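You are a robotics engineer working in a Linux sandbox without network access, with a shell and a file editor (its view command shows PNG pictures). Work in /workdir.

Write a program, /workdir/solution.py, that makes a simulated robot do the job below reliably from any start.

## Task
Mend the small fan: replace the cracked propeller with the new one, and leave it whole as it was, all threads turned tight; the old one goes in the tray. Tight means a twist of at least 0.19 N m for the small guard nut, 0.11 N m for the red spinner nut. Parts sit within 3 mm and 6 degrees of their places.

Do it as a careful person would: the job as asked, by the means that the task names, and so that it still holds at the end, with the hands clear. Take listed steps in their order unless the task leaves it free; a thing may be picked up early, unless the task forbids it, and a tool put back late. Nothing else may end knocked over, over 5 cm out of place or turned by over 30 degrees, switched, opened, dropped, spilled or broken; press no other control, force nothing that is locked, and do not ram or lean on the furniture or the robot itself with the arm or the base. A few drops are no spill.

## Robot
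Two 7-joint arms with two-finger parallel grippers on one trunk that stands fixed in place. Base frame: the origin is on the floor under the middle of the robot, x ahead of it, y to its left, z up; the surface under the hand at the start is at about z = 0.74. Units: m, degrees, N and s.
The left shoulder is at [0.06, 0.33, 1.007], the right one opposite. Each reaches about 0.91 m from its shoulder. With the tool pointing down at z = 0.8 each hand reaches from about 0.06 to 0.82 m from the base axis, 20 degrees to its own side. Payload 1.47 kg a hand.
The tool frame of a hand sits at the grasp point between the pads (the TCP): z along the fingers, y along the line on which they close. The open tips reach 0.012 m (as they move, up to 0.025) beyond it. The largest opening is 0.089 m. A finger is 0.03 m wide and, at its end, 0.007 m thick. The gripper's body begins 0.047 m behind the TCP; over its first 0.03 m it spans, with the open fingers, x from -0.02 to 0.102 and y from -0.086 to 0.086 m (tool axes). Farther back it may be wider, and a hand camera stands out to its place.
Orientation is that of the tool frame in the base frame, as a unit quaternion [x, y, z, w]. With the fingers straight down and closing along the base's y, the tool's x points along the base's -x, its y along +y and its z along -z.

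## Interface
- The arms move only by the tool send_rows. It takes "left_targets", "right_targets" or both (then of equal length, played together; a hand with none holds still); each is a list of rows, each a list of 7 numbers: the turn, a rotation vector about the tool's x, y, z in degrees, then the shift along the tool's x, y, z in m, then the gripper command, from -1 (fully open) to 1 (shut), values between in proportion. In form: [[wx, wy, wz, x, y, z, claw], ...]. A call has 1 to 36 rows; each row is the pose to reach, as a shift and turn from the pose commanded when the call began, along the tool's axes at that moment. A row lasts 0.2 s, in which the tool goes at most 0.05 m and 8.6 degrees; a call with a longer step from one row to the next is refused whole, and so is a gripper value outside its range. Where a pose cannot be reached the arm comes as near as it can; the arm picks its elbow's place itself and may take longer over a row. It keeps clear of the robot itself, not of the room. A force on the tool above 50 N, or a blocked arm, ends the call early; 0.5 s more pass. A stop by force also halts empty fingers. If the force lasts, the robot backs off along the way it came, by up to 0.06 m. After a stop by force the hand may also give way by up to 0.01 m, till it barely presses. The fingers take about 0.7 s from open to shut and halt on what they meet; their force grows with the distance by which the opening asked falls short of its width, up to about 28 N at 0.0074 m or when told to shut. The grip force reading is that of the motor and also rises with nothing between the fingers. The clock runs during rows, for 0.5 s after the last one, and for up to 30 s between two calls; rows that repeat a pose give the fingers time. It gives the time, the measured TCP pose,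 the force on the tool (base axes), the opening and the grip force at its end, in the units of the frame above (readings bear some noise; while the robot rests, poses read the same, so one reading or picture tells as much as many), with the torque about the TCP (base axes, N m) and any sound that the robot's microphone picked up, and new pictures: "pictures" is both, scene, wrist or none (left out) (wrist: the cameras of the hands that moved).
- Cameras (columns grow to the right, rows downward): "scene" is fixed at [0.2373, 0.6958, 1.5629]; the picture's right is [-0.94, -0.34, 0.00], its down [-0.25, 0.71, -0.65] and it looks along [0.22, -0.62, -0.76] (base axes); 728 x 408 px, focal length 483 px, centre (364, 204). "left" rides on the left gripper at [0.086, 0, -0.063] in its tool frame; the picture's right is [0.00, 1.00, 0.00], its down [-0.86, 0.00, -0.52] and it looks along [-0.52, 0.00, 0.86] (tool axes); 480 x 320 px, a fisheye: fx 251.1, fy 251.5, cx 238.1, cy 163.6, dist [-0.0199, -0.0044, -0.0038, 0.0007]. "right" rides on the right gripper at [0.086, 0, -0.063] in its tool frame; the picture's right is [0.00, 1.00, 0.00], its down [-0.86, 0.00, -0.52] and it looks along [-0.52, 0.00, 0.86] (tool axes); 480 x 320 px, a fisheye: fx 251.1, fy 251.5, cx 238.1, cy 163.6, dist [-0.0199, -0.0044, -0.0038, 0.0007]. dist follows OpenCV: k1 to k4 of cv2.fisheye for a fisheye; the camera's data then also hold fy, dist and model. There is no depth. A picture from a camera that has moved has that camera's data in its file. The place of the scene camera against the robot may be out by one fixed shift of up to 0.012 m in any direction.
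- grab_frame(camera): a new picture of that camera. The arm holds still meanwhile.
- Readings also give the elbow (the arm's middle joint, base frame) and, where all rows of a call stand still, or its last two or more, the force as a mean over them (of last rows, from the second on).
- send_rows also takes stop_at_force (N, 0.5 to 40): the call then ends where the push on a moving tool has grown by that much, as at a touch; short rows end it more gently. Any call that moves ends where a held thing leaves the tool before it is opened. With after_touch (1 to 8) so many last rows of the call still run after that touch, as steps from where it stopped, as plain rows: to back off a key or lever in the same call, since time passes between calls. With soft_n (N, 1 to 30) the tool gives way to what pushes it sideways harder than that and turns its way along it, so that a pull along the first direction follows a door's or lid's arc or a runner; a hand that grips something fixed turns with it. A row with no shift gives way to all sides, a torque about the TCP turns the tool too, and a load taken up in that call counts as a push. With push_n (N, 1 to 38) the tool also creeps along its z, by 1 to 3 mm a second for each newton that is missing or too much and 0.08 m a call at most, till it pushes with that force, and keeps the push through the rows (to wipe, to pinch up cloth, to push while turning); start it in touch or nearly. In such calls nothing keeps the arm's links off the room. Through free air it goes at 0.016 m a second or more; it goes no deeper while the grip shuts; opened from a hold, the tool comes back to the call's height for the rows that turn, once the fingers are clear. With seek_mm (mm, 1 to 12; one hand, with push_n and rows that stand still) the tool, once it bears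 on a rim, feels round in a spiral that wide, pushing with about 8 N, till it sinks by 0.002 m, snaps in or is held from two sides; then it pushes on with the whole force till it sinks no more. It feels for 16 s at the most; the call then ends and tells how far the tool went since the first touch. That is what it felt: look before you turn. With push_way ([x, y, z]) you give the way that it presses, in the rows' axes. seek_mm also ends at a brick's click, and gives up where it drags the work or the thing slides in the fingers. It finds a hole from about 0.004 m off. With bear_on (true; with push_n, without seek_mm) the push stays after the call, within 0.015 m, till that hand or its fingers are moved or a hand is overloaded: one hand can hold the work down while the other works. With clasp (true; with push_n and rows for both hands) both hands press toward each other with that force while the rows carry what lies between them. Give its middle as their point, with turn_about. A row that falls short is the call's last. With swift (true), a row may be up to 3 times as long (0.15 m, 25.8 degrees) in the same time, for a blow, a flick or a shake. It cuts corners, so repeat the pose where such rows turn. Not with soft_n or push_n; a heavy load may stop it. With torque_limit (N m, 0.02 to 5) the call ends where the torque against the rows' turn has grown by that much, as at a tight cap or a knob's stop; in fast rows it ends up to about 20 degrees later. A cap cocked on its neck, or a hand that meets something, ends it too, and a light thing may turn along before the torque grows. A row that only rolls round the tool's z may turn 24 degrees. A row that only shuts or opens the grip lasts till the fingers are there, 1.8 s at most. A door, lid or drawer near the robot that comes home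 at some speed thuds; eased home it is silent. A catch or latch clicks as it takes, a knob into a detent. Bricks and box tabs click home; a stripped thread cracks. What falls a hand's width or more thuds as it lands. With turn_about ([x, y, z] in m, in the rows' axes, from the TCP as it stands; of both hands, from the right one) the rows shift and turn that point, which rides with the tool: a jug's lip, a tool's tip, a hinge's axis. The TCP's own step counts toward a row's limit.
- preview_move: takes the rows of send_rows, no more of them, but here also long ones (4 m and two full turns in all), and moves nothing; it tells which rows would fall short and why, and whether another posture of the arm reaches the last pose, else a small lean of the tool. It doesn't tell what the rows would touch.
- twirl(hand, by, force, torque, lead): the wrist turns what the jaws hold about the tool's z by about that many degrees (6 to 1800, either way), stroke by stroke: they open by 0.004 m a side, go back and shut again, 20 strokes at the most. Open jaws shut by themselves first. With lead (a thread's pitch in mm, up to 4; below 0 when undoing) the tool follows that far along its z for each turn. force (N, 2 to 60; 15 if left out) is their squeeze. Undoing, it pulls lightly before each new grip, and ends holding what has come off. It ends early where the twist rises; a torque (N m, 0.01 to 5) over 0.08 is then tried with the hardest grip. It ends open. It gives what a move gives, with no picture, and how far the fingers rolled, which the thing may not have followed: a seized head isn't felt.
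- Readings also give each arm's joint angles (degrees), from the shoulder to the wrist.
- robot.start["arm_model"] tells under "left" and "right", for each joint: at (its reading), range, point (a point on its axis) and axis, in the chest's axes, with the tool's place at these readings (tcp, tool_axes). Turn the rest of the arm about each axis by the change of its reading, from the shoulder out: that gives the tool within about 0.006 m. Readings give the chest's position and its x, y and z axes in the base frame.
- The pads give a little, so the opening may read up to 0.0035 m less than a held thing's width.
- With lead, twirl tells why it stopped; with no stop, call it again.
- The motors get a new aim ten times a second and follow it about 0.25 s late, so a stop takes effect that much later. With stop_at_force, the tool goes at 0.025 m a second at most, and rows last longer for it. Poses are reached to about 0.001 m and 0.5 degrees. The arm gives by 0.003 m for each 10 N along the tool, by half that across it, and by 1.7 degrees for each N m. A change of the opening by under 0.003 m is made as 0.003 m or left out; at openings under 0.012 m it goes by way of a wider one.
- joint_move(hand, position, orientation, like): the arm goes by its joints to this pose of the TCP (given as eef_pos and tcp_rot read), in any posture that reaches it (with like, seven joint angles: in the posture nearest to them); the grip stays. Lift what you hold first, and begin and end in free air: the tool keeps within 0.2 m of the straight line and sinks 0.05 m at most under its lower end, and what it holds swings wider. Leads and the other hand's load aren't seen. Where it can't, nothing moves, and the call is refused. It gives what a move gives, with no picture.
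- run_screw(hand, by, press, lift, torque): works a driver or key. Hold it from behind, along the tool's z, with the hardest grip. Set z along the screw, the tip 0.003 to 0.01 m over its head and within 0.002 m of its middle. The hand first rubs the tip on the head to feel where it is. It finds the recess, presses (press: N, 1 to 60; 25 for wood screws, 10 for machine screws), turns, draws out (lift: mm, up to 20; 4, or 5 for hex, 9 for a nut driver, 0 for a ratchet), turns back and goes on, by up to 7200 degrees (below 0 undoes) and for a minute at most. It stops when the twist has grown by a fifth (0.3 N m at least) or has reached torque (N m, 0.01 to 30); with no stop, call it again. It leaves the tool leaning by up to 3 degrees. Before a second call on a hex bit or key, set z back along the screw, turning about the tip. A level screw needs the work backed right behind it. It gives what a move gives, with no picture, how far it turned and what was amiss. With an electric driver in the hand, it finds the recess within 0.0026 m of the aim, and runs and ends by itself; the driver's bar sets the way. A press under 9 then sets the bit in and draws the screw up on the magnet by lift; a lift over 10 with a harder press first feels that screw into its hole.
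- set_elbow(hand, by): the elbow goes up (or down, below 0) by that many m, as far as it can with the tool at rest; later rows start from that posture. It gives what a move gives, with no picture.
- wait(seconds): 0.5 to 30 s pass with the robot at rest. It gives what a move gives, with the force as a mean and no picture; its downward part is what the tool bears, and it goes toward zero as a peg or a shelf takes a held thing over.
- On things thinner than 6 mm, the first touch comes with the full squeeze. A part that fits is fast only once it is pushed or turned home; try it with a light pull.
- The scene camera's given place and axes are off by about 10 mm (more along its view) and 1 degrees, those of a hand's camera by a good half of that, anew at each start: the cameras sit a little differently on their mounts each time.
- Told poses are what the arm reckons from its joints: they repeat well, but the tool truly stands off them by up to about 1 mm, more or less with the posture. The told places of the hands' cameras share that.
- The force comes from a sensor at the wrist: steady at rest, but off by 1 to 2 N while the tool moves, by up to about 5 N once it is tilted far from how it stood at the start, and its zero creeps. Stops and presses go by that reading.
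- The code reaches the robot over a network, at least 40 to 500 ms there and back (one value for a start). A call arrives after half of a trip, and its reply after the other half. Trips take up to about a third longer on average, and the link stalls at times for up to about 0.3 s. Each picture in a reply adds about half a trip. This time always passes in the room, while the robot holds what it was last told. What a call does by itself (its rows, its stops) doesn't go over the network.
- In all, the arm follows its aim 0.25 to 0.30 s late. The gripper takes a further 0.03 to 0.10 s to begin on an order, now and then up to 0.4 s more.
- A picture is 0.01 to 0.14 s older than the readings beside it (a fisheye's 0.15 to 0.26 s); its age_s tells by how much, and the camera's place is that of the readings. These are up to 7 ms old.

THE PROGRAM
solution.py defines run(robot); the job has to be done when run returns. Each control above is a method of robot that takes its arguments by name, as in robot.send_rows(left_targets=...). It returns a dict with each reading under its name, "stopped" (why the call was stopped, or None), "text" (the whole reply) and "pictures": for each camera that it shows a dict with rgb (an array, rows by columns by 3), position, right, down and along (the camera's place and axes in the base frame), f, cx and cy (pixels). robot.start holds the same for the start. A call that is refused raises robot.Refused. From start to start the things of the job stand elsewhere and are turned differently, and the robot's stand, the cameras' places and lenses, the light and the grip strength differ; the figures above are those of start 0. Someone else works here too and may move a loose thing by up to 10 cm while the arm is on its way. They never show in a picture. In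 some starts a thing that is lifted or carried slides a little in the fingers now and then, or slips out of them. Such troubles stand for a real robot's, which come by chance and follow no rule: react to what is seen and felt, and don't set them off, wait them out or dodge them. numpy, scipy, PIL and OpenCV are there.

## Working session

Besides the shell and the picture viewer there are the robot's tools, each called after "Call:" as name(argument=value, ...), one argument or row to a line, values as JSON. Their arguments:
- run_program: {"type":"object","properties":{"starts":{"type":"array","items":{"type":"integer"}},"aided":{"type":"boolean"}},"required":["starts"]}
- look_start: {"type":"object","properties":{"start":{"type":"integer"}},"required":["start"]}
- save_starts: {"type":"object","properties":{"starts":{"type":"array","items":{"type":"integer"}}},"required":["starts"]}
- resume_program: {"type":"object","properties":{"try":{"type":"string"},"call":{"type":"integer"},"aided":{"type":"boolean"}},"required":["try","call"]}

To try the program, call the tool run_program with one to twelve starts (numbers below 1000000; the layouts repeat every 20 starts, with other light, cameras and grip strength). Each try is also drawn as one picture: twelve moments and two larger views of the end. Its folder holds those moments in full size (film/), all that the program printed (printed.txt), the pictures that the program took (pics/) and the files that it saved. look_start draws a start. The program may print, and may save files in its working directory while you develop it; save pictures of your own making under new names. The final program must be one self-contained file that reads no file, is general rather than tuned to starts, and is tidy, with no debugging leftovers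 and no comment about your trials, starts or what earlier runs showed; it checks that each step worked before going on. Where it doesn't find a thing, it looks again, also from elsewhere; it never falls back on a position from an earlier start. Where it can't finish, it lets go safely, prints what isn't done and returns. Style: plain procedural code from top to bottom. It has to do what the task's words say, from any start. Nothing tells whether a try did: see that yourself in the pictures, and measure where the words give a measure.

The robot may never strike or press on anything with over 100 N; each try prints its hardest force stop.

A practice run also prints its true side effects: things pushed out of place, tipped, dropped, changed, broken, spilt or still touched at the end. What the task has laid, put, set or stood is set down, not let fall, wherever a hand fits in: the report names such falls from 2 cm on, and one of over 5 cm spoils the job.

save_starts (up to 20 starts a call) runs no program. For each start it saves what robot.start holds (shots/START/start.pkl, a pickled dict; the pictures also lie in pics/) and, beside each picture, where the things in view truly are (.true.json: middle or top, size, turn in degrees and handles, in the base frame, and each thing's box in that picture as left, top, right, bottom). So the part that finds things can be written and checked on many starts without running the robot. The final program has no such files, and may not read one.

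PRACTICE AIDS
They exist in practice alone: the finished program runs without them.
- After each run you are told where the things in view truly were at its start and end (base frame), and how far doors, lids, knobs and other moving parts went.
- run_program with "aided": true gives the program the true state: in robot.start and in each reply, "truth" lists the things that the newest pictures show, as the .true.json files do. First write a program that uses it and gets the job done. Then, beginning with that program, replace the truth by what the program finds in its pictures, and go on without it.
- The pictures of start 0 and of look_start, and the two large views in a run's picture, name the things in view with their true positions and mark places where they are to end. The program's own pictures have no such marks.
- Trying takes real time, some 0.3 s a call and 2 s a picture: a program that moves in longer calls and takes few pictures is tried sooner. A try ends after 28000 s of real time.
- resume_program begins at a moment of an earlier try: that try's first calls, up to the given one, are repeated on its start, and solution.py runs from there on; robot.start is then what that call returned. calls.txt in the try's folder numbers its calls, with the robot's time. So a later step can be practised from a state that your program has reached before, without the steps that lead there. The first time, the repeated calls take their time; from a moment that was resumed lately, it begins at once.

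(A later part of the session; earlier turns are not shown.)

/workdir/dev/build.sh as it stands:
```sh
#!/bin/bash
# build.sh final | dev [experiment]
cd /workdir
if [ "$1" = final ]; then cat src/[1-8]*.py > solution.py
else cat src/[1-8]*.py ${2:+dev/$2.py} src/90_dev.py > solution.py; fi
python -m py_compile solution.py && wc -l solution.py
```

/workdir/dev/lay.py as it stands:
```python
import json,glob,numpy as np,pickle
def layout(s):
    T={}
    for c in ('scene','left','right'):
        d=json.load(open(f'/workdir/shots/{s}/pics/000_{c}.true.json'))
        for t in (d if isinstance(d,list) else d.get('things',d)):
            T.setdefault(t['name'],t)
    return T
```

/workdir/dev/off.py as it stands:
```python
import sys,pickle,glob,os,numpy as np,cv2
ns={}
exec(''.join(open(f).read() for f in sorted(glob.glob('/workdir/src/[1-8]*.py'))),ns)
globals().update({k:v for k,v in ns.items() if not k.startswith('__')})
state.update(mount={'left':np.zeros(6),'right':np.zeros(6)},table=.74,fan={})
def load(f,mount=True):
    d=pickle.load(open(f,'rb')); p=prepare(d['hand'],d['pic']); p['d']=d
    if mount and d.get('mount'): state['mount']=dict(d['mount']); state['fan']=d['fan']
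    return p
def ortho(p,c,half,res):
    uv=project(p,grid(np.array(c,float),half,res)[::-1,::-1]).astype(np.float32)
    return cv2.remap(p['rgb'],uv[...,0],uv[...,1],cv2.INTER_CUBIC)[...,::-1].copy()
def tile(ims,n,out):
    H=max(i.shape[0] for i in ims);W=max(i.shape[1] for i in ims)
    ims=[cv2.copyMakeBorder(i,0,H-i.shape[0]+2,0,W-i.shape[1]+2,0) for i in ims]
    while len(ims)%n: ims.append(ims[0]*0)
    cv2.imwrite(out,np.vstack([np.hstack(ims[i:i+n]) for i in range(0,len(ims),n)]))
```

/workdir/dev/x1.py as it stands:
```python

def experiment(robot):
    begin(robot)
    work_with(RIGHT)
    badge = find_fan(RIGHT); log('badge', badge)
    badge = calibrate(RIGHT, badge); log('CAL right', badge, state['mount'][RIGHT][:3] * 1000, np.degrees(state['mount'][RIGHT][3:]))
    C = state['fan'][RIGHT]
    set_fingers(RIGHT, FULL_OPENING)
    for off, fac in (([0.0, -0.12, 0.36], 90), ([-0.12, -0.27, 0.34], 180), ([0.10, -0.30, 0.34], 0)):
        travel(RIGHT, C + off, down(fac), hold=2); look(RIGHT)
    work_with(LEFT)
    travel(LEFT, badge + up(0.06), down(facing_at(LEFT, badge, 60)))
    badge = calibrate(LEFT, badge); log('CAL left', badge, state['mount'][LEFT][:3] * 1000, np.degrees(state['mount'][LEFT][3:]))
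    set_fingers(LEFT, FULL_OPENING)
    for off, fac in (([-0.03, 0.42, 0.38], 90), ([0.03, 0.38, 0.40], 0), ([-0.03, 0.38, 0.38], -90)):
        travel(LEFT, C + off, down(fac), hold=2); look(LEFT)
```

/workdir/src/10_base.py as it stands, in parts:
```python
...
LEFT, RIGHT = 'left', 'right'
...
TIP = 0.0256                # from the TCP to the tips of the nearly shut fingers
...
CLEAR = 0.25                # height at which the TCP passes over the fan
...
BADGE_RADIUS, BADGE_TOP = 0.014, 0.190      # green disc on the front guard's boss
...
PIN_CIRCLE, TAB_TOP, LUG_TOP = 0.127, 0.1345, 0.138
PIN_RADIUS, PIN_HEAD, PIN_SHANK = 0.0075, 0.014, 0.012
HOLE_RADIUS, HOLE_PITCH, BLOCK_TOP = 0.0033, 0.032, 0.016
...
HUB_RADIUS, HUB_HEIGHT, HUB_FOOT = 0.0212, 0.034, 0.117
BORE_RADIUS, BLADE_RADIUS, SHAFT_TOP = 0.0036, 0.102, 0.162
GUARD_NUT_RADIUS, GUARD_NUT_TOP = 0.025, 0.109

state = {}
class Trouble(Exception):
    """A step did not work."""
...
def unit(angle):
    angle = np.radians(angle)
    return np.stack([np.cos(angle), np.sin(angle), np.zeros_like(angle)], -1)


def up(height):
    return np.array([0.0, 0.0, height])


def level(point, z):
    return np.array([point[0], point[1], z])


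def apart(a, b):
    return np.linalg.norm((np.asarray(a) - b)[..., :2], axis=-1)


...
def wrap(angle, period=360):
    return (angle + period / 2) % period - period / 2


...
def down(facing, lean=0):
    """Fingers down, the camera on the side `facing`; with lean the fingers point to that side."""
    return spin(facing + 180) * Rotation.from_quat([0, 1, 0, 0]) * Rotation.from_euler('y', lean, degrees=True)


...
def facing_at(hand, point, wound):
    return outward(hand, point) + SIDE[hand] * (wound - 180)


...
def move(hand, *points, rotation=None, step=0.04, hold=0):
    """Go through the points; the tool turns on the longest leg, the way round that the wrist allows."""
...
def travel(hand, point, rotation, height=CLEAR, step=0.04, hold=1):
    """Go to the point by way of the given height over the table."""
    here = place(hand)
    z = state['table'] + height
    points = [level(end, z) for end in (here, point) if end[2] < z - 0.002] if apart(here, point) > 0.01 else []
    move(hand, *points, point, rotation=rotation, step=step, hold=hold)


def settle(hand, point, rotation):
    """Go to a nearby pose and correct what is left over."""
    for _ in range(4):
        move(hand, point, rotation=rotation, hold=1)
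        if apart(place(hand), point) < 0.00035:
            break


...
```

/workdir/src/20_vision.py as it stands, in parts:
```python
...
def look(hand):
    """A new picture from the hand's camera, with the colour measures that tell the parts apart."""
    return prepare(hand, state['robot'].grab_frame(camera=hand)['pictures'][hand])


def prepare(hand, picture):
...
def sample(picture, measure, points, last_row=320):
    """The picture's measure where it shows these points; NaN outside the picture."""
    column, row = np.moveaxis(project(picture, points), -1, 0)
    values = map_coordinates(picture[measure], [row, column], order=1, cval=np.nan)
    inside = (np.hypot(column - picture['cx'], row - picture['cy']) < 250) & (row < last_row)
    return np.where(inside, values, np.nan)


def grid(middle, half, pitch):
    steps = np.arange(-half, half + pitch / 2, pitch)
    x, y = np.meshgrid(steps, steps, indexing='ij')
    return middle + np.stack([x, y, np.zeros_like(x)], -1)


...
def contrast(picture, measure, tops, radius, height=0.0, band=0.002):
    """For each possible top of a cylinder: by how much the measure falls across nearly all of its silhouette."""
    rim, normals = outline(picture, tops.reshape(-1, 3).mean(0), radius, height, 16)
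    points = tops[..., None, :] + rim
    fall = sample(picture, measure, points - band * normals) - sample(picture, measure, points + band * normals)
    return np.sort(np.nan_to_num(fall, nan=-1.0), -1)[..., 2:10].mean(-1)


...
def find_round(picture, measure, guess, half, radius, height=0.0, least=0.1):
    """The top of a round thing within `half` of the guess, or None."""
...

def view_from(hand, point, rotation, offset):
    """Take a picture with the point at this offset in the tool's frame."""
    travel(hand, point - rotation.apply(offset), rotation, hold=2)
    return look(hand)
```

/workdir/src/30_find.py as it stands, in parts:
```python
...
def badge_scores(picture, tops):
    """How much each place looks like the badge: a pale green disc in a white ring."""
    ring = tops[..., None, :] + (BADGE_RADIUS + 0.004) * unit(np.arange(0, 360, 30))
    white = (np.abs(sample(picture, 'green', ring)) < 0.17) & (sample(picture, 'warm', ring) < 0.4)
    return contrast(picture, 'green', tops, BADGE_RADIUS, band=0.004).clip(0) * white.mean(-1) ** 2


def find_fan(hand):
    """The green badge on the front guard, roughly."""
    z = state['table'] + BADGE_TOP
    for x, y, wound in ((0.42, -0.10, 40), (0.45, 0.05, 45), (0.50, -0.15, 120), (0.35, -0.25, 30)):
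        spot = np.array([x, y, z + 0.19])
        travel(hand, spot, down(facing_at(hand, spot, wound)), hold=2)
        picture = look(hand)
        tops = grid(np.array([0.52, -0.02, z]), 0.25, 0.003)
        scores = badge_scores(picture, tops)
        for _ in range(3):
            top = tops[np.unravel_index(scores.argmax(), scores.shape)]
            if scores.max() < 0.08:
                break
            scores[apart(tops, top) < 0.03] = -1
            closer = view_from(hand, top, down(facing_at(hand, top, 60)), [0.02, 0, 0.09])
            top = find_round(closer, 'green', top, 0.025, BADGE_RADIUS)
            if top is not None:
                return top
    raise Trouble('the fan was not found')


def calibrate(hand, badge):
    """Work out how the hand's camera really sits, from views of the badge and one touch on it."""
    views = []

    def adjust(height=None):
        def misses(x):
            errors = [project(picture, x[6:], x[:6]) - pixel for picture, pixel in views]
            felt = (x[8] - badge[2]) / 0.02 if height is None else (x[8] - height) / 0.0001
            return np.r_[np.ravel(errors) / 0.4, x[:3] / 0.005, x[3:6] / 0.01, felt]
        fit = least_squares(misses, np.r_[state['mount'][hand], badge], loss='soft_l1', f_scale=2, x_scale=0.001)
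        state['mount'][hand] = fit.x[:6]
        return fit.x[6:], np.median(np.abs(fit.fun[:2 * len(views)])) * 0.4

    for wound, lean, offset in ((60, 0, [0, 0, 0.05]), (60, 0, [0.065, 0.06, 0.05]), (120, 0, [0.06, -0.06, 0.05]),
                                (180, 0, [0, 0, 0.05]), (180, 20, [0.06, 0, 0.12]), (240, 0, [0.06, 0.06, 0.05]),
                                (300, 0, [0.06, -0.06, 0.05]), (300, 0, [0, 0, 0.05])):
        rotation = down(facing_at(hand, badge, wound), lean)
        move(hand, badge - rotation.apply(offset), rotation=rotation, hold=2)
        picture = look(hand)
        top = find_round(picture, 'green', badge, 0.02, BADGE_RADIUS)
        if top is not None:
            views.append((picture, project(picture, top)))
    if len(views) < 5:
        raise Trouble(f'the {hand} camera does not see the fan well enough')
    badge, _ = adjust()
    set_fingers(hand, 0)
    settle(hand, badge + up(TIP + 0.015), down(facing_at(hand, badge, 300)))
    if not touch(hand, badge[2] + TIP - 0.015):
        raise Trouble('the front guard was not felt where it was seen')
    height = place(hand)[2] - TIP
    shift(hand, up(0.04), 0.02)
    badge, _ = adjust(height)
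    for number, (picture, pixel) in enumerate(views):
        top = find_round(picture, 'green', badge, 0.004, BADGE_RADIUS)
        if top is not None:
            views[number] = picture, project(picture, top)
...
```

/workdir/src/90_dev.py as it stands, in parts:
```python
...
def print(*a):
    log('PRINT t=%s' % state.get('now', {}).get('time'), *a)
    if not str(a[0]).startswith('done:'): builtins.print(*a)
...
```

Call:
run_program(
  starts=[27],
)

```text
start 27: the program ran to its end; ended at 62 s after 37 calls; force stops 0; side effects: none; picture: runs/013_start27/film.png
truly, at the start (base frame, m): new propeller middle [0.532, 0.327, 0.757], turned -2.0 degrees; small front guard middle [0.615, 0.03, 0.9], turned -90.0 degrees; small rear guard middle [0.615, 0.03, 0.855], turned -90.0 degrees; red spinner nut middle [0.605, 0.03, 0.9], turned -90.0 degrees; black guard pin middle [0.732, 0.03, 0.876], turned -90.0 degrees; black guard pin middle [0.541, 0.14, 0.876], turned -90.0 degrees; black guard pin middle [0.542, -0.08, 0.876], turned -90.0 degrees; cracked propeller middle [0.605, 0.02, 0.874], turned -90.0 degrees; guard scrap top [0.666, -0.316, 0.744], turned -116.0 degrees
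truly, at the end (base frame, m): new propeller middle [0.532, 0.327, 0.757], turned -2.0 degrees; small front guard middle [0.615, 0.03, 0.9], turned -90.0 degrees; small rear guard middle [0.615, 0.03, 0.855], turned -90.0 degrees; red spinner nut middle [0.605, 0.03, 0.9], turned -90.0 degrees; black guard pin middle [0.732, 0.03, 0.876], turned -90.0 degrees; black guard pin middle [0.541, 0.14, 0.876], turned -90.0 degrees; black guard pin middle [0.542, -0.08, 0.876], turned -90.0 degrees; cracked propeller middle [0.605, 0.02, 0.874], turned -90.0 degrees; guard scrap top [0.666, -0.316, 0.744], turned -116.0 degrees; leaflet middle [0.902, 0.113, 0.873], turned -88.0 degrees
[0.01 0.   0.  ] [-0.  -0.1 -0. ] [0. 0. 0.]
    still [-0.1 -0.1 -0. ] [0. 0. 0.]
    wait [-0.1 -0.1 -0. ] [0. 0. 0.]
[0.001 0.    0.   ] [0.1 0.3 0.2] [0. 0. 0.]
    still [0.  0.2 0.2] [0. 0. 0.]
    wait [0.  0.2 0.2] [0. 0. 0.]
[-0.001  0.     0.   ] [-0.1 -0.2 -0. ] [0. 0. 0.]
    still [-0.  -0.2 -0. ] [0. 0. 0.]
    wait [-0.  -0.2 -0. ] [0. 0. 0.]
[0.    0.001 0.   ] [-0.2 -0.1  0.1] [0. 0. 0.]
    still [-0.2 -0.1 -0. ] [0. 0. 0.]
    wait [-0.2 -0.1 -0. ] [0. 0. 0.]
[0.   0.   0.02] [-0.   0.4 -0.6] [0. 0. 0.]
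    still [-0.   0.4 -0.7] [0. 0. 0.]
    wait [-0.   0.4 -0.6] [0. 0. 0.]
[ 0.     0.    -0.003] [-0.3  0.7 -0.9] [-0.1  0.1 -0. ]
    still [-0.3  0.6 -0.6] [-0.  -0.  -0.1]
    wait [-0.3  0.6 -0.6] [-0.  -0.  -0.1]
[0.    0.    0.003] [ 0.1  0.7 -0.3] [-0.  -0.  -0.1]
    still [ 0.1  0.7 -0.5] [-0.  -0.  -0.1]
    wait [ 0.1  0.7 -0.5] [-0.  -0.  -0.1]
[0.0005 0.     0.    ] [-0.4  0.7 -0.5] [-0.  -0.  -0.1]
    still [-0.4  0.7 -0.5] [-0.  -0.  -0.1]
    wait [-0.4  0.7 -0.5] [-0.  -0.  -0.1]
[0.0005 0.     0.    ] [-0.1  1.1 -0.6] [-0.  -0.  -0.1]
    still [-0.2  1.  -0.6] [-0.  -0.  -0.1]
    wait [-0.2  1.  -0.6] [-0.  -0.  -0.1]
[-0.04  0.   -0.03] [-0.4  0.4 -0.2] [-0.2  0.  -0.1]
    still [-0.   0.2 -0.1] [-0.2  0.  -0.1]
    wait [-0.   0.2 -0.1] [-0.2  0.  -0.1]
[0.   0.04 0.  ] [0.2 0.2 0.3] [-0.2  0.  -0.1]
    still [ 0.1  0.1 -0.1] [-0.2 -0.1 -0.1]
    wait [0.1 0.1 0. ] [-0.2  0.  -0.1]
```

```bash
cd /workdir; python - <<'E'
s=open('src/30_find.py').read()
a=s.index('def find_fan('); b=s.index('def calibrate')
s=s[:a]+'''def find_fan(hand):
    """Roughly, the green badge on the front guard: the place on which two pictures agree."""
    z = state['table'] + BADGE_TOP
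    tops = grid(np.array([0.52, -0.02, z]), 0.24, 0.003)
    pictures = [prepare(side, state['robot'].start['pictures'][side]) for side in (LEFT, RIGHT)]
    scores = [badge_scores(picture, tops) for picture in pictures]
    for x, y, wound in ((0.50, -0.12, 60), (0.48, 0.05, 45), (0.52, -0.10, 130), (0.40, -0.22, 40)):
        spot = np.array([x, y, z + 0.18])
        travel(hand, spot, down(facing_at(hand, spot, wound)), hold=2)
        scores.append(badge_scores(look(hand), tops))
        agreed = np.sort([cv2.dilate(score, np.ones((7, 7))) for score in scores], 0)[-2]
        seen = np.where(agreed > 0.17, scores[-1], 0)
        if seen.max() > 0.17:
            return tops[np.unravel_index(seen.argmax(), seen.shape)]
    raise Trouble('the fan was not found')


'''+s[b:]
s=s.replace('''        move(hand, badge - rotation.apply(offset), rotation=rotation, hold=2)
        picture = look(hand)
        top = find_round(picture, 'green', badge, 0.02, BADGE_RADIUS)''','''        picture = view_from(hand, badge, rotation, offset, height=0.23)
        top = find_round(picture, 'green', badge, 0.025, BADGE_RADIUS)''')
s=s.replace('''    settle(hand, badge + up(TIP + 0.015), down(facing_at(hand, badge, 300)))''','''    move(hand, badge + up(TIP + 0.012))''').replace("badge[2] + TIP - 0.015","badge[2] + TIP - 0.018")
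open('src/30_find.py','w').write(s)
s=open('src/20_vision.py').read()
s=s.replace('''def view_from(hand, point, rotation, offset):''','''def view_from(hand, point, rotation, offset, height=CLEAR):''').replace("rotation, hold=2)","rotation, height, hold=2)")
open('src/20_vision.py','w').write(s)
s=open('dev/x1.py').read()
s=s.replace("    travel(LEFT, badge + up(0.06), down(facing_at(LEFT, badge, 60)))\n","")
open('dev/x1.py','w').write(s)
E
dev/build.sh dev x1
```

```text
478 solution.py
```

Call:
run_program(
  starts=[29,33,35,34,25,30],
  aided=true,
)

```text
start 29: the program ran to its end; ended at 94 s after 61 calls; force stops 0; side effects: none; picture: runs/014_start29/film.png
truly, at the start (base frame, m): new propeller middle [0.377, 0.289, 0.757], turned 108.0 degrees; small front guard middle [0.465, -0.07, 0.9], turned -90.0 degrees; small rear guard middle [0.465, -0.07, 0.855], turned -90.0 degrees; small guard nut middle [0.455, -0.07, 0.842], turned -90.0 degrees; red spinner nut middle [0.455, -0.07, 0.9], turned -90.0 degrees; black guard pin middle [0.582, -0.07, 0.876], turned -90.0 degrees; black guard pin middle [0.391, 0.04, 0.876], turned -90.0 degrees; black guard pin middle [0.392, -0.18, 0.876], turned -90.0 degrees; cracked propeller middle [0.455, -0.08, 0.874], turned -90.0 degrees; guard scrap top [0.526, -0.342, 0.744], turned -58.0 degrees; tray middle [0.526, -0.342, 0.755], turned -58.0 degrees
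truly, at the end (base frame, m): new propeller middle [0.377, 0.289, 0.757], turned 108.0 degrees; small front guard middle [0.465, -0.07, 0.9], turned -90.0 degrees; small rear guard middle [0.465, -0.07, 0.855], turned -90.0 degrees; red spinner nut middle [0.455, -0.07, 0.9], turned -90.0 degrees; black guard pin middle [0.582, -0.07, 0.876], turned -90.0 degrees; black guard pin middle [0.391, 0.04, 0.876], turned -90.0 degrees; black guard pin middle [0.392, -0.18, 0.876], turned -90.0 degrees; cracked propeller middle [0.455, -0.08, 0.874], turned -90.0 degrees; guard scrap top [0.526, -0.342, 0.744], turned -58.0 degrees; yellow cross screwdriver middle [0.519, 0.625, 0.848], turned 83.0 degrees; leaflet middle [0.735, 0.217, 0.873], turned -82.0 degrees

start 33: the program ran to its end; ended at 93 s after 60 calls; force stops 0; side effects: none; picture: runs/014_start33/film.png
truly, at the start (base frame, m): new propeller middle [0.473, 0.413, 0.757], turned 91.0 degrees; small front guard middle [0.515, -0.02, 0.9], turned -90.0 degrees; small rear guard middle [0.515, -0.02, 0.855], turned -90.0 degrees; red spinner nut middle [0.505, -0.02, 0.9], turned -90.0 degrees; black guard pin middle [0.632, -0.02, 0.876], turned -90.0 degrees; black guard pin middle [0.441, 0.09, 0.876], turned -90.0 degrees; black guard pin middle [0.442, -0.13, 0.876], turned -90.0 degrees; cracked propeller middle [0.505, -0.03, 0.874], turned -90.0 degrees; guard scrap top [0.669, -0.301, 0.744], turned -94.0 degrees
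truly, at the end (base frame, m): new propeller middle [0.473, 0.413, 0.757], turned 91.0 degrees; small front guard middle [0.515, -0.02, 0.9], turned -90.0 degrees; small rear guard middle [0.515, -0.02, 0.855], turned -90.0 degrees; red spinner nut middle [0.505, -0.02, 0.9], turned -90.0 degrees; black guard pin middle [0.632, -0.02, 0.876], turned -90.0 degrees; black guard pin middle [0.441, 0.09, 0.876], turned -90.0 degrees; black guard pin middle [0.442, -0.13, 0.876], turned -90.0 degrees; cracked propeller middle [0.505, -0.03, 0.874], turned -90.0 degrees; guard scrap top [0.669, -0.301, 0.744], turned -94.0 degrees; yellow cross screwdriver middle [0.569, 0.675, 0.848], turned 83.0 degrees

start 35: the program ran to its end; ended at 93 s after 60 calls; force stops 0; side effects: none; picture: runs/014_start35/film.png
truly, at the start (base frame, m): new propeller middle [0.687, 0.223, 0.757], turned -95.0 degrees; small front guard middle [0.615, 0.03, 0.9], turned -90.0 degrees; small rear guard middle [0.615, 0.03, 0.855], turned -90.0 degrees; small guard nut middle [0.605, 0.03, 0.842], turned -90.0 degrees; red spinner nut middle [0.605, 0.03, 0.9], turned -90.0 degrees; black guard pin middle [0.732, 0.03, 0.876], turned -90.0 degrees; black guard pin middle [0.541, 0.14, 0.876], turned -90.0 degrees; black guard pin middle [0.542, -0.08, 0.876], turned -90.0 degrees; cracked propeller middle [0.605, 0.02, 0.874], turned -90.0 degrees; guard scrap top [0.574, -0.282, 0.744], turned -105.0 degrees
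truly, at the end (base frame, m): new propeller middle [0.687, 0.223, 0.757], turned -95.0 degrees; small front guard middle [0.615, 0.03, 0.9], turned -90.0 degrees; small rear guard middle [0.615, 0.03, 0.855], turned -90.0 degrees; red spinner nut middle [0.605, 0.03, 0.9], turned -90.0 degrees; black guard pin middle [0.732, 0.03, 0.876], turned -90.0 degrees; black guard pin middle [0.541, 0.14, 0.876], turned -90.0 degrees; black guard pin middle [0.542, -0.08, 0.876], turned -90.0 degrees; cracked propeller middle [0.605, 0.02, 0.874], turned -90.0 degrees; guard scrap top [0.574, -0.282, 0.744], turned -105.0 degrees; yellow cross screwdriver middle [0.669, 0.725, 0.848], turned 83.0 degrees

start 34: the program ran to its end; ended at 107 s after 61 calls; force stops 0; side effects: none; picture: runs/014_start34/film.png
truly, at the start (base frame, m): new propeller middle [0.447, 0.149, 0.757], turned 83.0 degrees; small front guard middle [0.465, -0.12, 0.9], turned -90.0 degrees; small rear guard middle [0.465, -0.12, 0.855], turned -90.0 degrees; small guard nut middle [0.455, -0.12, 0.842], turned -90.0 degrees; black guard pin middle [0.582, -0.12, 0.876], turned -90.0 degrees; black guard pin middle [0.392, -0.01, 0.876], turned -90.0 degrees; black guard pin middle [0.392, -0.23, 0.876], turned -90.0 degrees; cracked propeller middle [0.455, -0.13, 0.874], turned -90.0 degrees; guard scrap top [0.475, -0.499, 0.744], turned -72.0 degrees
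truly, at the end (base frame, m): new propeller middle [0.447, 0.149, 0.757], turned 83.0 degrees; small front guard middle [0.465, -0.12, 0.9], turned -90.0 degrees; small rear guard middle [0.465, -0.12, 0.855], turned -90.0 degrees; red spinner nut middle [0.455, -0.12, 0.9], turned -90.0 degrees; black guard pin middle [0.582, -0.12, 0.876], turned -90.0 degrees; black guard pin middle [0.392, -0.01, 0.876], turned -90.0 degrees; black guard pin middle [0.392, -0.23, 0.876], turned -90.0 degrees; cracked propeller middle [0.455, -0.13, 0.874], turned -90.0 degrees; guard scrap top [0.475, -0.499, 0.744], turned -72.0 degrees; tray middle [0.475, -0.499, 0.755], turned -72.0 degrees; yellow cross screwdriver middle [0.519, 0.575, 0.848], turned 83.0 degrees

start 25: the program ran to its end; ended at 98 s after 60 calls; force stops 0; side effects: none; picture: runs/014_start25/film.png
truly, at the start (base frame, m): new propeller middle [0.587, 0.399, 0.757], turned -84.0 degrees; small front guard middle [0.565, 0.03, 0.9], turned -90.0 degrees; small rear guard middle [0.565, 0.03, 0.855], turned -90.0 degrees; red spinner nut middle [0.555, 0.03, 0.9], turned -90.0 degrees; black guard pin middle [0.682, 0.03, 0.876], turned -90.0 degrees; black guard pin middle [0.491, 0.14, 0.876], turned -90.0 degrees; black guard pin middle [0.492, -0.08, 0.876], turned -90.0 degrees; cracked propeller middle [0.555, 0.02, 0.874], turned -90.0 degrees; guard scrap top [0.6, -0.248, 0.744], turned -93.0 degrees
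truly, at the end (base frame, m): new propeller middle [0.587, 0.399, 0.757], turned -84.0 degrees; small front guard middle [0.565, 0.03, 0.9], turned -90.0 degrees; small rear guard middle [0.565, 0.03, 0.855], turned -90.0 degrees; red spinner nut middle [0.555, 0.03, 0.9], turned -90.0 degrees; black guard pin middle [0.682, 0.03, 0.876], turned -90.0 degrees; black guard pin middle [0.491, 0.14, 0.876], turned -90.0 degrees; black guard pin middle [0.492, -0.08, 0.876], turned -90.0 degrees; cracked propeller middle [0.555, 0.02, 0.874], turned -90.0 degrees; guard scrap top [0.6, -0.248, 0.744], turned -93.0 degrees; yellow cross screwdriver middle [0.619, 0.725, 0.848], turned 83.0 degrees

start 30: the program ran to its end; ended at 96 s after 62 calls; force stops 0; side effects: none; picture: runs/014_start30/film.png
truly, at the start (base frame, m): new propeller middle [0.436, 0.39, 0.757], turned 157.0 degrees; small front guard middle [0.465, 0.03, 0.9], turned -90.0 degrees; small rear guard middle [0.465, 0.03, 0.855], turned -90.0 degrees; small guard nut middle [0.455, 0.03, 0.842], turned -90.0 degrees; red spinner nut middle [0.455, 0.03, 0.9], turned -90.0 degrees; black guard pin middle [0.582, 0.03, 0.876], turned -90.0 degrees; black guard pin middle [0.391, 0.14, 0.876], turned -90.0 degrees; black guard pin middle [0.391, -0.08, 0.876], turned -90.0 degrees; cracked propeller middle [0.455, 0.02, 0.874], turned -90.0 degrees; guard scrap top [0.463, -0.192, 0.744], turned -91.0 degrees; leaflet middle [0.745, 0.304, 0.873], turned -92.0 degrees
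truly, at the end (base frame, m): new propeller middle [0.436, 0.39, 0.757], turned 157.0 degrees; small front guard middle [0.465, 0.03, 0.9], turned -90.0 degrees; small rear guard middle [0.465, 0.03, 0.855], turned -90.0 degrees; red spinner nut middle [0.455, 0.03, 0.9], turned -90.0 degrees; black guard pin middle [0.582, 0.03, 0.876], turned -90.0 degrees; black guard pin middle [0.391, 0.14, 0.876], turned -90.0 degrees; black guard pin middle [0.391, -0.08, 0.876], turned -90.0 degrees; cracked propeller middle [0.455, 0.02, 0.874], turned -90.0 degrees; guard scrap top [0.463, -0.192, 0.744], turned -91.0 degrees; yellow cross screwdriver middle [0.519, 0.725, 0.848], turned 83.0 degrees; leaflet middle [0.745, 0.304, 0.873], turned -92.0 degrees
```

```bash
cd /workdir; grep -H "CAL\|badge\|reach" runs/014_*/log.txt | cut -c1-170
```

```text
runs/014_start25/log.txt:badge [0.55, 0.025, 0.93]
runs/014_start25/log.txt:CAL right [0.5543, 0.03, 0.9285] [-2.5585, -0.8487, -10.5474] [-0.8265, 0.3471, 0.1948]
runs/014_start25/log.txt:CAL left [0.5539, 0.0309, 0.9285] [-7.8147, -2.7406, -3.0684] [-0.6233, 0.5172, -0.3197]
runs/014_start29/log.txt:badge [0.454, -0.065, 0.93]
runs/014_start29/log.txt:CAL right [0.455, -0.07, 0.9293] [-4.5914, 5.4094, 1.6241] [-0.0188, -0.1077, 0.2009]
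runs/014_start29/log.txt:CAL left [0.4539, -0.0689, 0.9286] [2.235, -3.6223, -5.8127] [-0.3577, -0.1288, 0.4418]
runs/014_start30/log.txt:badge [0.454, 0.034, 0.93]
runs/014_start30/log.txt:CAL right [0.4544, 0.0301, 0.9289] [-1.7672, -1.1489, 2.1891] [-0.352, -0.0664, -0.1483]
runs/014_start30/log.txt:CAL left [0.4534, 0.0296, 0.9296] [-2.35, -5.9513, 7.4159] [0.0305, -0.0536, 0.4423]
runs/014_start33/log.txt:badge [0.511, -0.014, 0.93]
runs/014_start33/log.txt:CAL right [0.5042, -0.0198, 0.9288] [-9.5066, -3.8098, -3.6554] [-0.3479, -0.1431, 0.1611]
runs/014_start33/log.txt:CAL left [0.5041, -0.0195, 0.9289] [-4.5458, -5.2172, 6.6438] [-0.5727, 0.1801, -0.0147]
runs/014_start34/log.txt:badge [0.451, -0.119, 0.93]
runs/014_start34/log.txt:CAL right [0.4547, -0.1191, 0.9284] [1.4553, 4.1206, -3.5393] [-0.167, 0.3763, 0.0601]
runs/014_start34/log.txt:CAL left [0.4556, -0.1199, 0.929] [-3.9165, 0.8077, 1.9108] [0.0341, -0.021, 0.0054]
runs/014_start35/log.txt:badge [0.601, 0.034, 0.93]
runs/014_start35/log.txt:CAL right [0.6045, 0.0302, 0.929] [5.056, -0.3433, 7.999] [-0.4607, -0.3419, 0.1487]
runs/014_start35/log.txt:CAL left [0.6047, 0.0305, 0.9286] [4.3376, -5.6824, -4.699] [0.061, 0.3698, 0.2634]
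```

```bash
cd /workdir; python - <<'E'
import sys; sys.path.insert(0,'dev')
from off import *
ims=[]
for d in ('014_start29','014_start33','014_start25'):
    fs=[f for f in sorted(glob.glob(f'runs/{d}/p0*.pkl')) if pickle.load(open(f,'rb'))['where']=='look']
    for f in fs:
        p=load(f); C=state['fan']['right']
        c=C+([0,.35,0] if p['hand']=='left' else [0,-.22,0])
        im=ortho(p,c,.39,.0025); ims.append(im)
tile(ims,6,'v/a.png')
E
```

```text
(no output)
```

View /workdir/v/a.png

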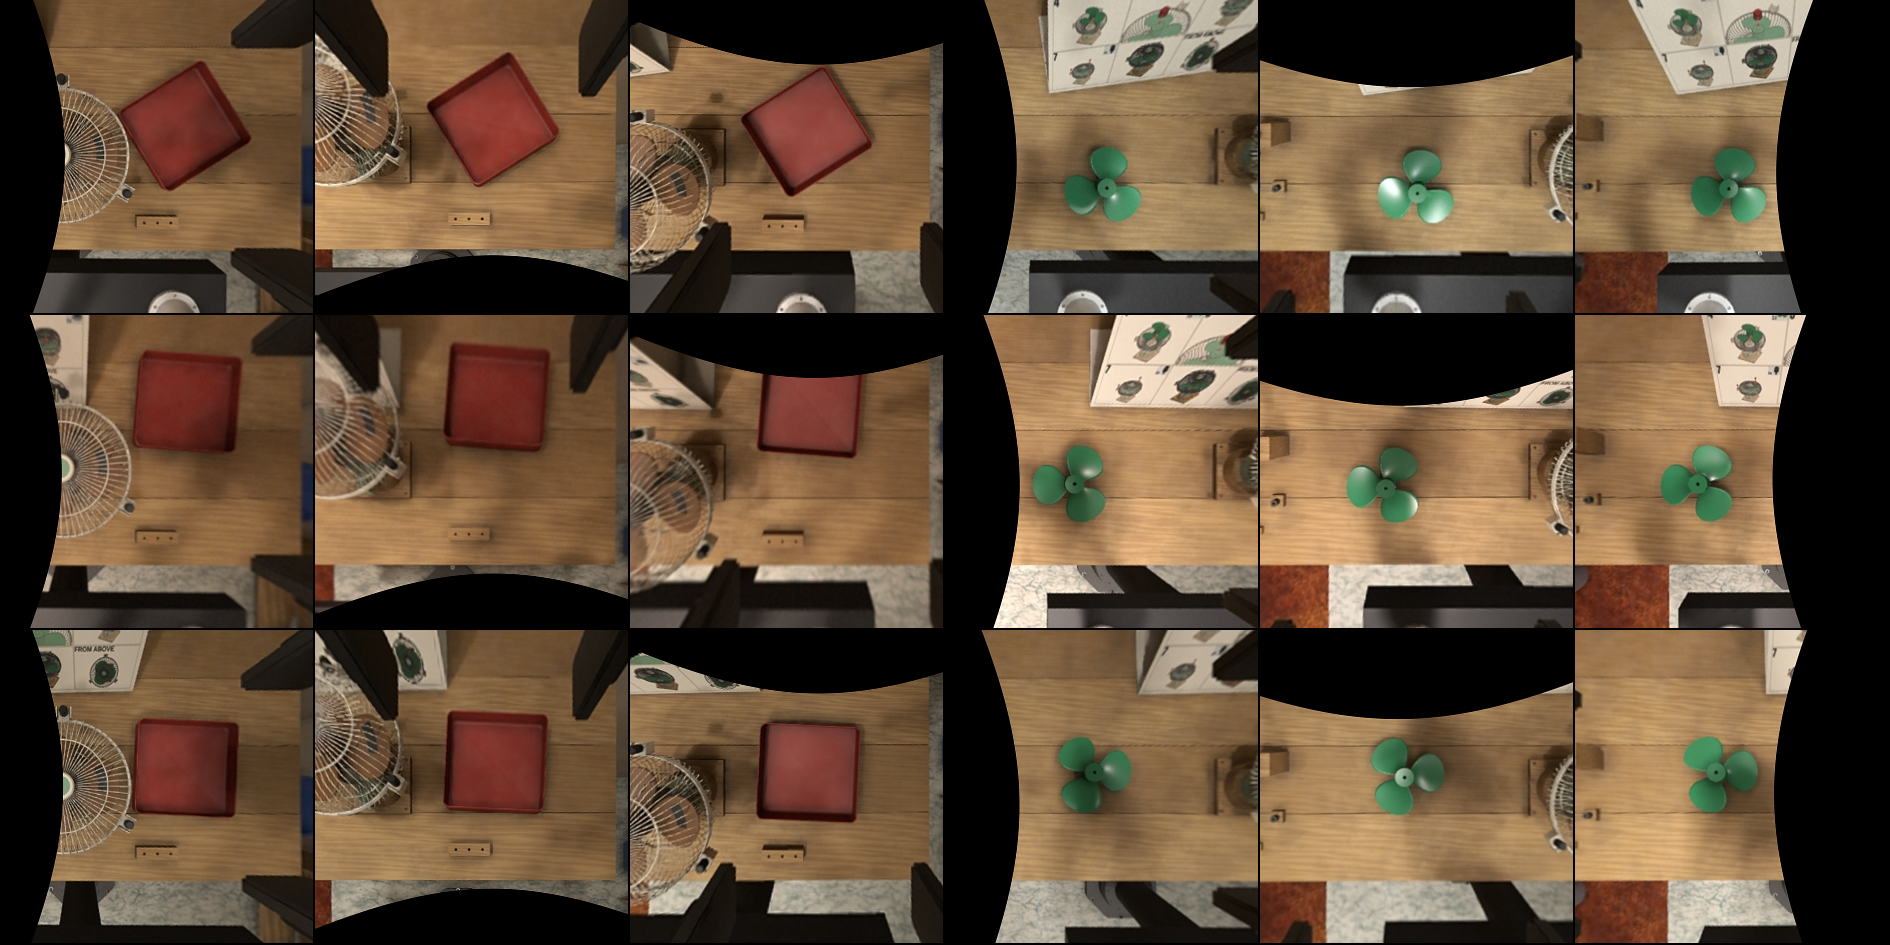

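```bash
cd /workdir; cat > src/35_find2.py <<'E'
def table_view(picture, measure, cells):
    """The measure at the cells, leaving out the rows in which the fingers stand."""
    return sample(picture, measure, cells, last_row=205)


def largest_patch(mask):
    count, labels, stats, _ = cv2.connectedComponentsWithStats(mask.astype(np.uint8))
    return labels == 1 + stats[1:, cv2.CC_STAT_AREA].argmax() if count > 1 else mask


def room(pictures, cells):
    """For each cell, the distance to the nearest thing that is not bare table."""
    seen = np.zeros(cells.shape[:2], bool)
    taken = np.zeros(cells.shape[:2], bool)
    for picture in pictures:
        green, warm, dark = (table_view(picture, measure, cells) for measure in ('green', 'warm', 'dark'))
        wood = (np.abs(green + 0.24) < 0.14) & (np.abs(warm - 0.52) < 0.2)
        if wood.sum() > 100:
            bare = ((np.abs(green - np.median(green[wood])) < 0.11) & (np.abs(warm - np.median(warm[wood])) < 0.17)
                    & (dark - np.median(dark[wood]) < 0.65))
            seen |= ~np.isnan(green)
            taken |= ~np.isnan(green) & ~bare
    taken = cv2.morphologyEx(taken.astype(np.uint8), cv2.MORPH_OPEN, np.ones((2, 2), np.uint8))
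    pitch = apart(cells[0, 0], cells[0, 1])
    free = np.pad(seen & (taken == 0), 1).astype(np.uint8)
    return cv2.distanceTransform(free, cv2.DIST_L2, cv2.DIST_MASK_PRECISE)[1:-1, 1:-1] * pitch


def find_tray(picture, around):
    """The tray's middle, its turn and its half sides, or None."""
    cells = grid(level(around, state['table'] + TRAY_RIM), 0.36, 0.002)
    red = sample(picture, 'red', cells) > 0.5
    patch = largest_patch(cv2.morphologyEx(red.astype(np.uint8), cv2.MORPH_OPEN, np.ones((3, 3), np.uint8)) > 0)
    if patch.sum() * 0.002 ** 2 < 0.02:
        return None
    middle, sides, turn = cv2.minAreaRect((cells[patch][:, :2] * 1000).astype(np.float32))
    if min(sides) < 210 or max(sides) > 280:
        return None
    return level(np.array(middle) / 1000, state['table']), turn, np.array(sides) / 2000


def find_block(picture, around):
    """The three holes of the pin block, or None."""
    cells = grid(level(around, state['table'] + BLOCK_TOP), 0.2, 0.0015)
    scores = contrast(picture, 'dark', cells, HOLE_RADIUS, band=0.003)
    peaks = (scores == cv2.dilate(scores, np.ones((7, 7)))) & (scores > 0.2)
    peaks &= sample(picture, 'warm', cells + [0.008, 0, 0]) > 0.3
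    holes, scores = cells[peaks], scores[peaks]
    best, found = 0, None
    for middle, score in zip(holes, scores):
        ends = np.flatnonzero(np.abs(apart(holes, middle) - HOLE_PITCH) < 0.004)
        for a in ends:
            for b in ends:
                if apart((holes[a] + holes[b]) / 2, middle) < 0.002 and min(score, scores[a], scores[b]) > best:
                    best, found = min(score, scores[a], scores[b]), [holes[a], middle, holes[b]]
    return found


def pin_bearings(pictures, fan):
    """Where the three black pins stand round the fan."""
    angles = np.arange(0, 120, 0.5)[:, None] + [0, 120, 240]
    tops = fan + PIN_CIRCLE * unit(angles) + up(TAB_TOP + PIN_HEAD)
    scores = np.zeros(len(angles))
    for picture in pictures:
        for pin in range(3):
            scores += contrast(picture, 'dark', tops[:, pin], PIN_RADIUS, band=0.004).clip(0)
    return wrap(angles[scores.argmax()])


def blade_turn(picture, measure, hub):
    """The direction of a propeller's blades, up to a third of a turn."""
    angles = np.arange(0, 360, 3.0)
    rings = hub + np.arange(0.045, 0.09, 0.005)[:, None, None] * unit(angles) - up(HUB_HEIGHT / 2)
    values = sample(picture, measure, rings)
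    values = np.nan_to_num(values - np.nanmean(values))
    return np.degrees(np.angle((values * np.exp(3j * np.radians(angles))).sum())) / 3


def find_propeller(picture, around, half):
    """Roughly, the top of the new propeller's hub, or None."""
    cells = grid(level(around, state['table'] + HUB_HEIGHT / 2), half, 0.003)
    green = sample(picture, 'green', cells)
    patches = cv2.morphologyEx((green > 0.1).astype(np.uint8), cv2.MORPH_CLOSE, np.ones((3, 3), np.uint8))
    count, labels = cv2.connectedComponents(patches)
    vivid = np.bincount(labels[green > 0.55], minlength=count + 1)[1:]
    if vivid.max() * 0.003 ** 2 < 0.002:
        return None
    middle = cells[labels == 1 + vivid.argmax()].mean(0)
    return level(middle, state['table'] + HUB_HEIGHT)


E
sed -i 's/^GUARD_NUT_RADIUS, GUARD_NUT_TOP = 0.025, 0.109/&\nTRAY_RIM = 0.030/' src/10_base.py
python - <<'E'
import sys; sys.path.insert(0,'dev')
from off import *
from lay import layout
ims=[]
for d in sorted(glob.glob('runs/014_*'))+['runs/012_start27']:
    fs=sorted(glob.glob(f'{d}/p0*.pkl')); P=[load(f) for f in fs]
    C=state['fan']['right']; state['table']=C[2]
    S=[p for p in P if p['d']['where']=='look']; K=[p for p in P if 'calibrate' in p['d']['where'] and p['hand']=='right']
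    T={t['name']:t for p in P for t in p['d']['truth']}
    print(d,'pins',pin_bearings(K,C)[:1],[pin_bearings([k],C)[0] for k in K])
    for p in S[:3]:
        t=find_tray(p,C+[0,-.25,0]); b=find_block(p,C+[-.1,-.2,0])
        print('   tray',None if t is None else (((t[0]-T['tray']['centre'])*1000).round()[:2],round(wrap(t[1]-T['tray']['yaw'],90)),(t[2]*2000).round()),'block',None if b is None else ((b[1]-C)*1000).round(1))
    tp=T['new propeller']; hub=np.array(tp['centre'])-.01*unit(tp['yaw'])
    for p in S[3:]:
        h=find_propeller(p,C+[0,.3,0],.35); h2=find_round(p,'dark',h,.02,BORE_RADIUS)
        print('   prop',((h-hub)*1000).round()[:2],None if h2 is None else ((h2-hub)*1000).round(1)[:2],round(wrap(blade_turn(p,'green',h if h2 is None else h2)-tp['yaw'],120),1),end='')
    cells=grid(C+[0,.35,0],.39,.004); r=room(S[3:],cells)
    r=np.minimum(r,apart(cells,C)-.13); i=np.unravel_index(r.argmax(),r.shape); print('\n   room',r.max().round(3),(cells[i]-C).round(2))
    im=cv2.applyColorMap((np.clip(r/.16,0,1)*255).astype(np.uint8),cv2.COLORMAP_JET); im[r<=0]=0
    ims.append(cv2.resize(im[::-1,::-1],None,fx=2,fy=2))
tile(ims,4,'v/a.png')
E
```

```text
runs/014_start25 pins [119.5] [np.float64(0.0), np.float64(119.5), np.float64(119.5), np.float64(0.0), np.float64(119.5), np.float64(24.5), np.float64(119.5), np.float64(0.0)]
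   tray (array([-2.,  4.]), 0, array([243., 225.])) block [-144. -217.   16.]
   tray (array([-6., -2.]), 0, array([237., 235.])) block [-160.5 -215.5   16. ]
   tray (array([1., 2.]), 0, array([237., 228.])) block [-160.5 -212.5   16. ]
   prop [-4. -0.] None 0.5   prop [-1.  3.] None 0.8   prop [-1.  1.] [-1.3  2.1] -0.9
   room 0.15 [0.24 0.54 0.  ]
runs/014_start29 pins [119.5] [np.float64(119.5), np.float64(119.5), np.float64(119.5), np.float64(0.0), np.float64(119.5), np.float64(0.0), np.float64(119.5), np.float64(0.5)]
   tray (array([-2.,  1.]), 0, array([228., 244.])) block [-160.5 -215.5   16. ]
   tray (array([-1., -3.]), 0, array([235., 240.])) block [-157.5 -217.    16. ]
   tray (array([-0., -0.]), 0, array([226., 238.])) block [-160.5 -214.    16. ]
   prop [-1.  2.] None 0.1   prop [-0. -1.] [-1.7  0.4] 6.2   prop [-1.  2.] None -0.7
   room 0.136 [0.03 0.55 0.  ]
runs/014_start30 pins [0.] [np.float64(0.0), np.float64(119.5), np.float64(0.0), np.float64(0.5), np.float64(0.0), np.float64(0.0), np.float64(1.0), np.float64(119.5)]
   tray (array([ 0., -2.]), 1, array([232., 226.])) block [-141. -211.   16.]
   tray (array([-3.,  0.]), 0, array([237., 230.])) block [-159. -214.   16.]
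   tray (array([ 2., -2.]), 0, array([235., 227.])) block [-159. -217.   16.]
   prop [-2.  1.] None 0.9   prop [-1. -1.] None 0.3   prop [-2. -1.] [-3.2 -0.7] 0.8
   room 0.132 [-0.1   0.56  0.  ]
runs/014_start33 pins [0.] [np.float64(0.0), np.float64(119.5), np.float64(0.5), np.float64(0.5), np.float64(0.0), np.float64(0.0), np.float64(0.0), np.float64(119.5)]
   tray (array([-3.,  2.]), -1, array([246., 235.])) block [-160.5 -215.5   16. ]
   tray (array([-8., -2.]), -1, array([239., 247.])) block [-159.  -215.5   16. ]
   tray None block [-162.  -212.5   16. ]
   prop [-2.  3.] None 0.8   prop [2. 4.] None 1.9   prop [ 1. -0.] [-0.5  0.1] 0.2
   room 0.148 [0.18 0.54 0.  ]
runs/014_start34 pins [0.] [np.float64(0.0), np.float64(119.0), np.float64(119.5), np.float64(0.0), np.float64(0.0), np.float64(0.0), np.float64(105.5), np.float64(0.5)]
   tray (array([-1.,  8.]), 0, array([224., 244.])) block [-160.5 -215.5   16. ]
   tray (array([-3.,  2.]), 0, array([226., 237.])) block [-159.  -215.5   16. ]
   tray (array([3., 1.]), 0, array([226., 234.])) block [-159.  -215.5   16. ]
   prop [-0.  2.] [ 0.6 -0.4] 1.0   prop [1. 0.] [ 1.1 -1.5] -0.9   prop [-1. 32.] [-10.8  22.4] -3.2
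   room 0.17 [0.12 0.5  0.  ]
runs/014_start35 pins [0.] [np.float64(119.5), np.float64(119.0), np.float64(0.5), np.float64(0.0), np.float64(1.5), np.float64(0.0), np.float64(0.0), np.float64(0.0)]
   tray (array([-1.,  4.]), 0, array([245., 227.])) block [-162.  -215.5   16. ]
   tray (array([-2., -1.]), 0, array([236., 231.])) block [-159. -217.   16.]
   tray (array([-6.,  3.]), 0, array([236., 249.])) block [-160.5 -214.    16. ]
   prop [-3. -1.] [ 1.  -0.9] 1.8   prop [-2.  3.] None 0.1   prop [52. 42.] None 33.5
   room 0.169 [0.11 0.51 0.  ]
runs/012_start27 pins [0.] [np.float64(0.0), np.float64(119.5), np.float64(0.5), np.float64(119.5), np.float64(0.0), np.float64(0.5), np.float64(0.0), np.float64(119.5)]
   tray (array([-2.,  2.]), 0, array([246., 231.])) block [-160.5 -215.5   16. ]
   tray (array([-5., -1.]), 0, array([238., 237.])) block [-159.  -215.5   16. ]
   tray (array([ 1., -0.]), 0, array([236., 229.])) block [  45.  -212.5   16. ]
   prop [-1.  3.] [ 0.  -0.1] -0.9   prop [-9.  1.] None 5.6   prop [-1.  9.] [-1.9  0.5] 3.8
   room 0.197 [0.16 0.49 0.  ]
```

View /workdir/v/a.png

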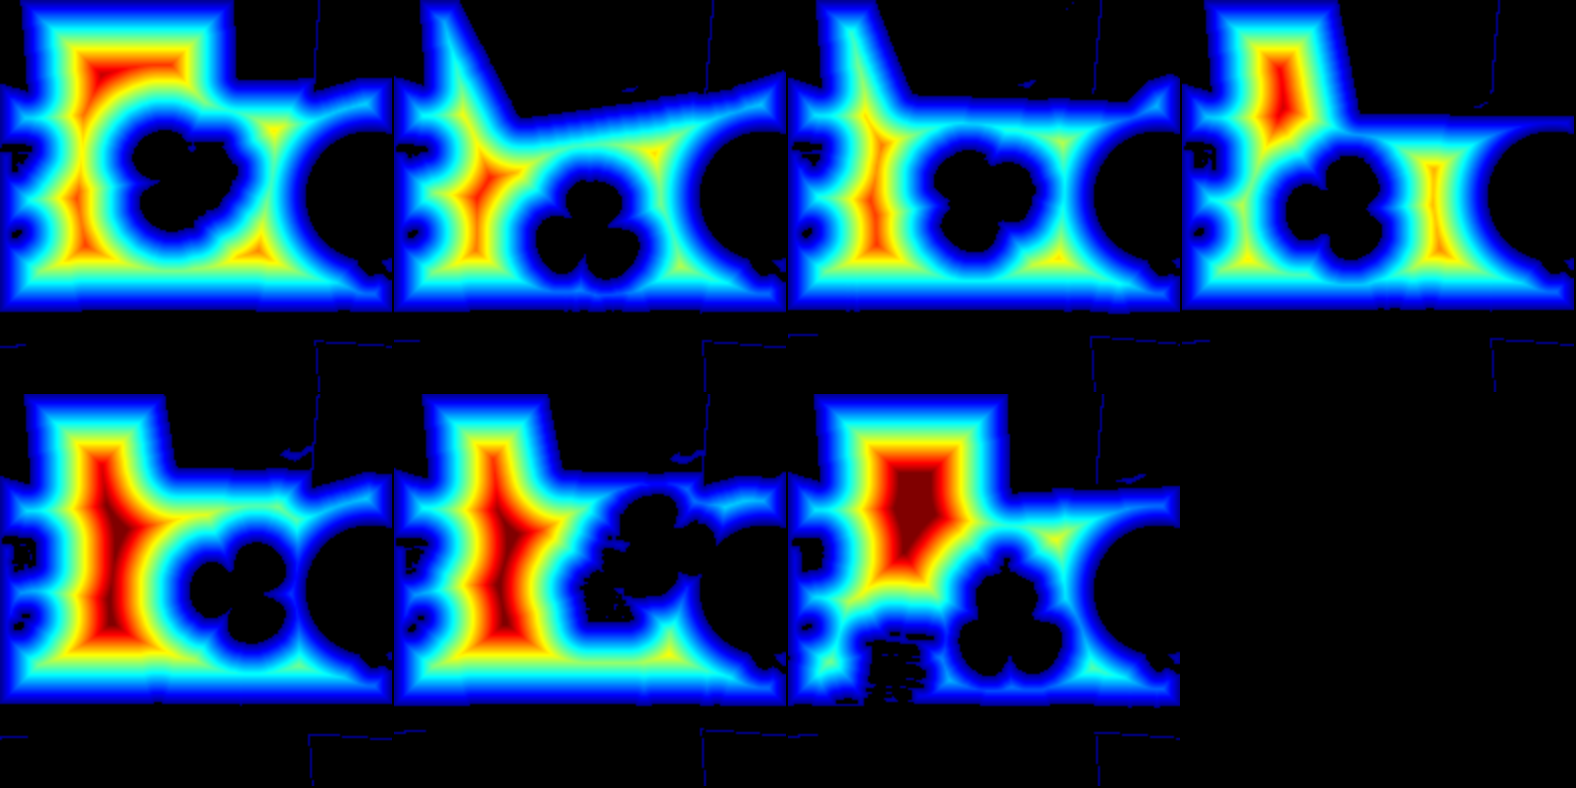

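```bash
cd /workdir; python - <<'E'
import sys; sys.path.insert(0,'dev')
from off import *
ims=[]
for d in ['runs/014_start35','runs/012_start27']:
    P=[load(f) for f in sorted(glob.glob(f'{d}/p0*.pkl'))[-3:]]; C=state['fan']['right']
    for p in P:
        ims.append(ortho(p,C+[0,.45,0],.39,.002))
        for q in ([-.15,.5,0],[-.05,.3,0],[.06,.68,0],[.06,.71,0],[0,.55,0]):
            print([round(float(sample(p,m,(C+q)[None])[0]),2) for m in('green','warm','dark')],end=' ')
        print()
tile(ims,3,'v/a.png')
E
```

```text
[-0.33, 0.67, -6.16] [-0.37, 0.71, -5.47] [nan, nan, nan] [nan, nan, nan] [-0.35, 0.68, -6.04] 
[-0.34, 0.69, -6.13] [-0.38, 0.72, -5.69] [-0.44, 0.83, -5.48] [-0.47, 0.88, -5.55] [-0.34, 0.69, -6.06] 
[-0.34, 0.7, -6.13] [-0.41, 0.77, -5.31] [-0.44, 0.84, -5.35] [-0.48, 0.88, -5.48] [-0.36, 0.73, -6.03] 
[-0.17, 0.47, -6.46] [0.66, -0.16, -5.52] [nan, nan, nan] [nan, nan, nan] [-0.28, 0.58, -6.37] 
[-0.22, 0.52, -6.43] [0.19, -0.01, -6.21] [-0.4, 0.77, -5.82] [-0.4, 0.78, -5.91] [-0.27, 0.58, -6.35] 
[-0.21, 0.51, -6.44] [0.35, -0.04, -5.72] [-0.4, 0.77, -5.68] [-0.41, 0.8, -5.89] [-0.29, 0.62, -6.35] 
```

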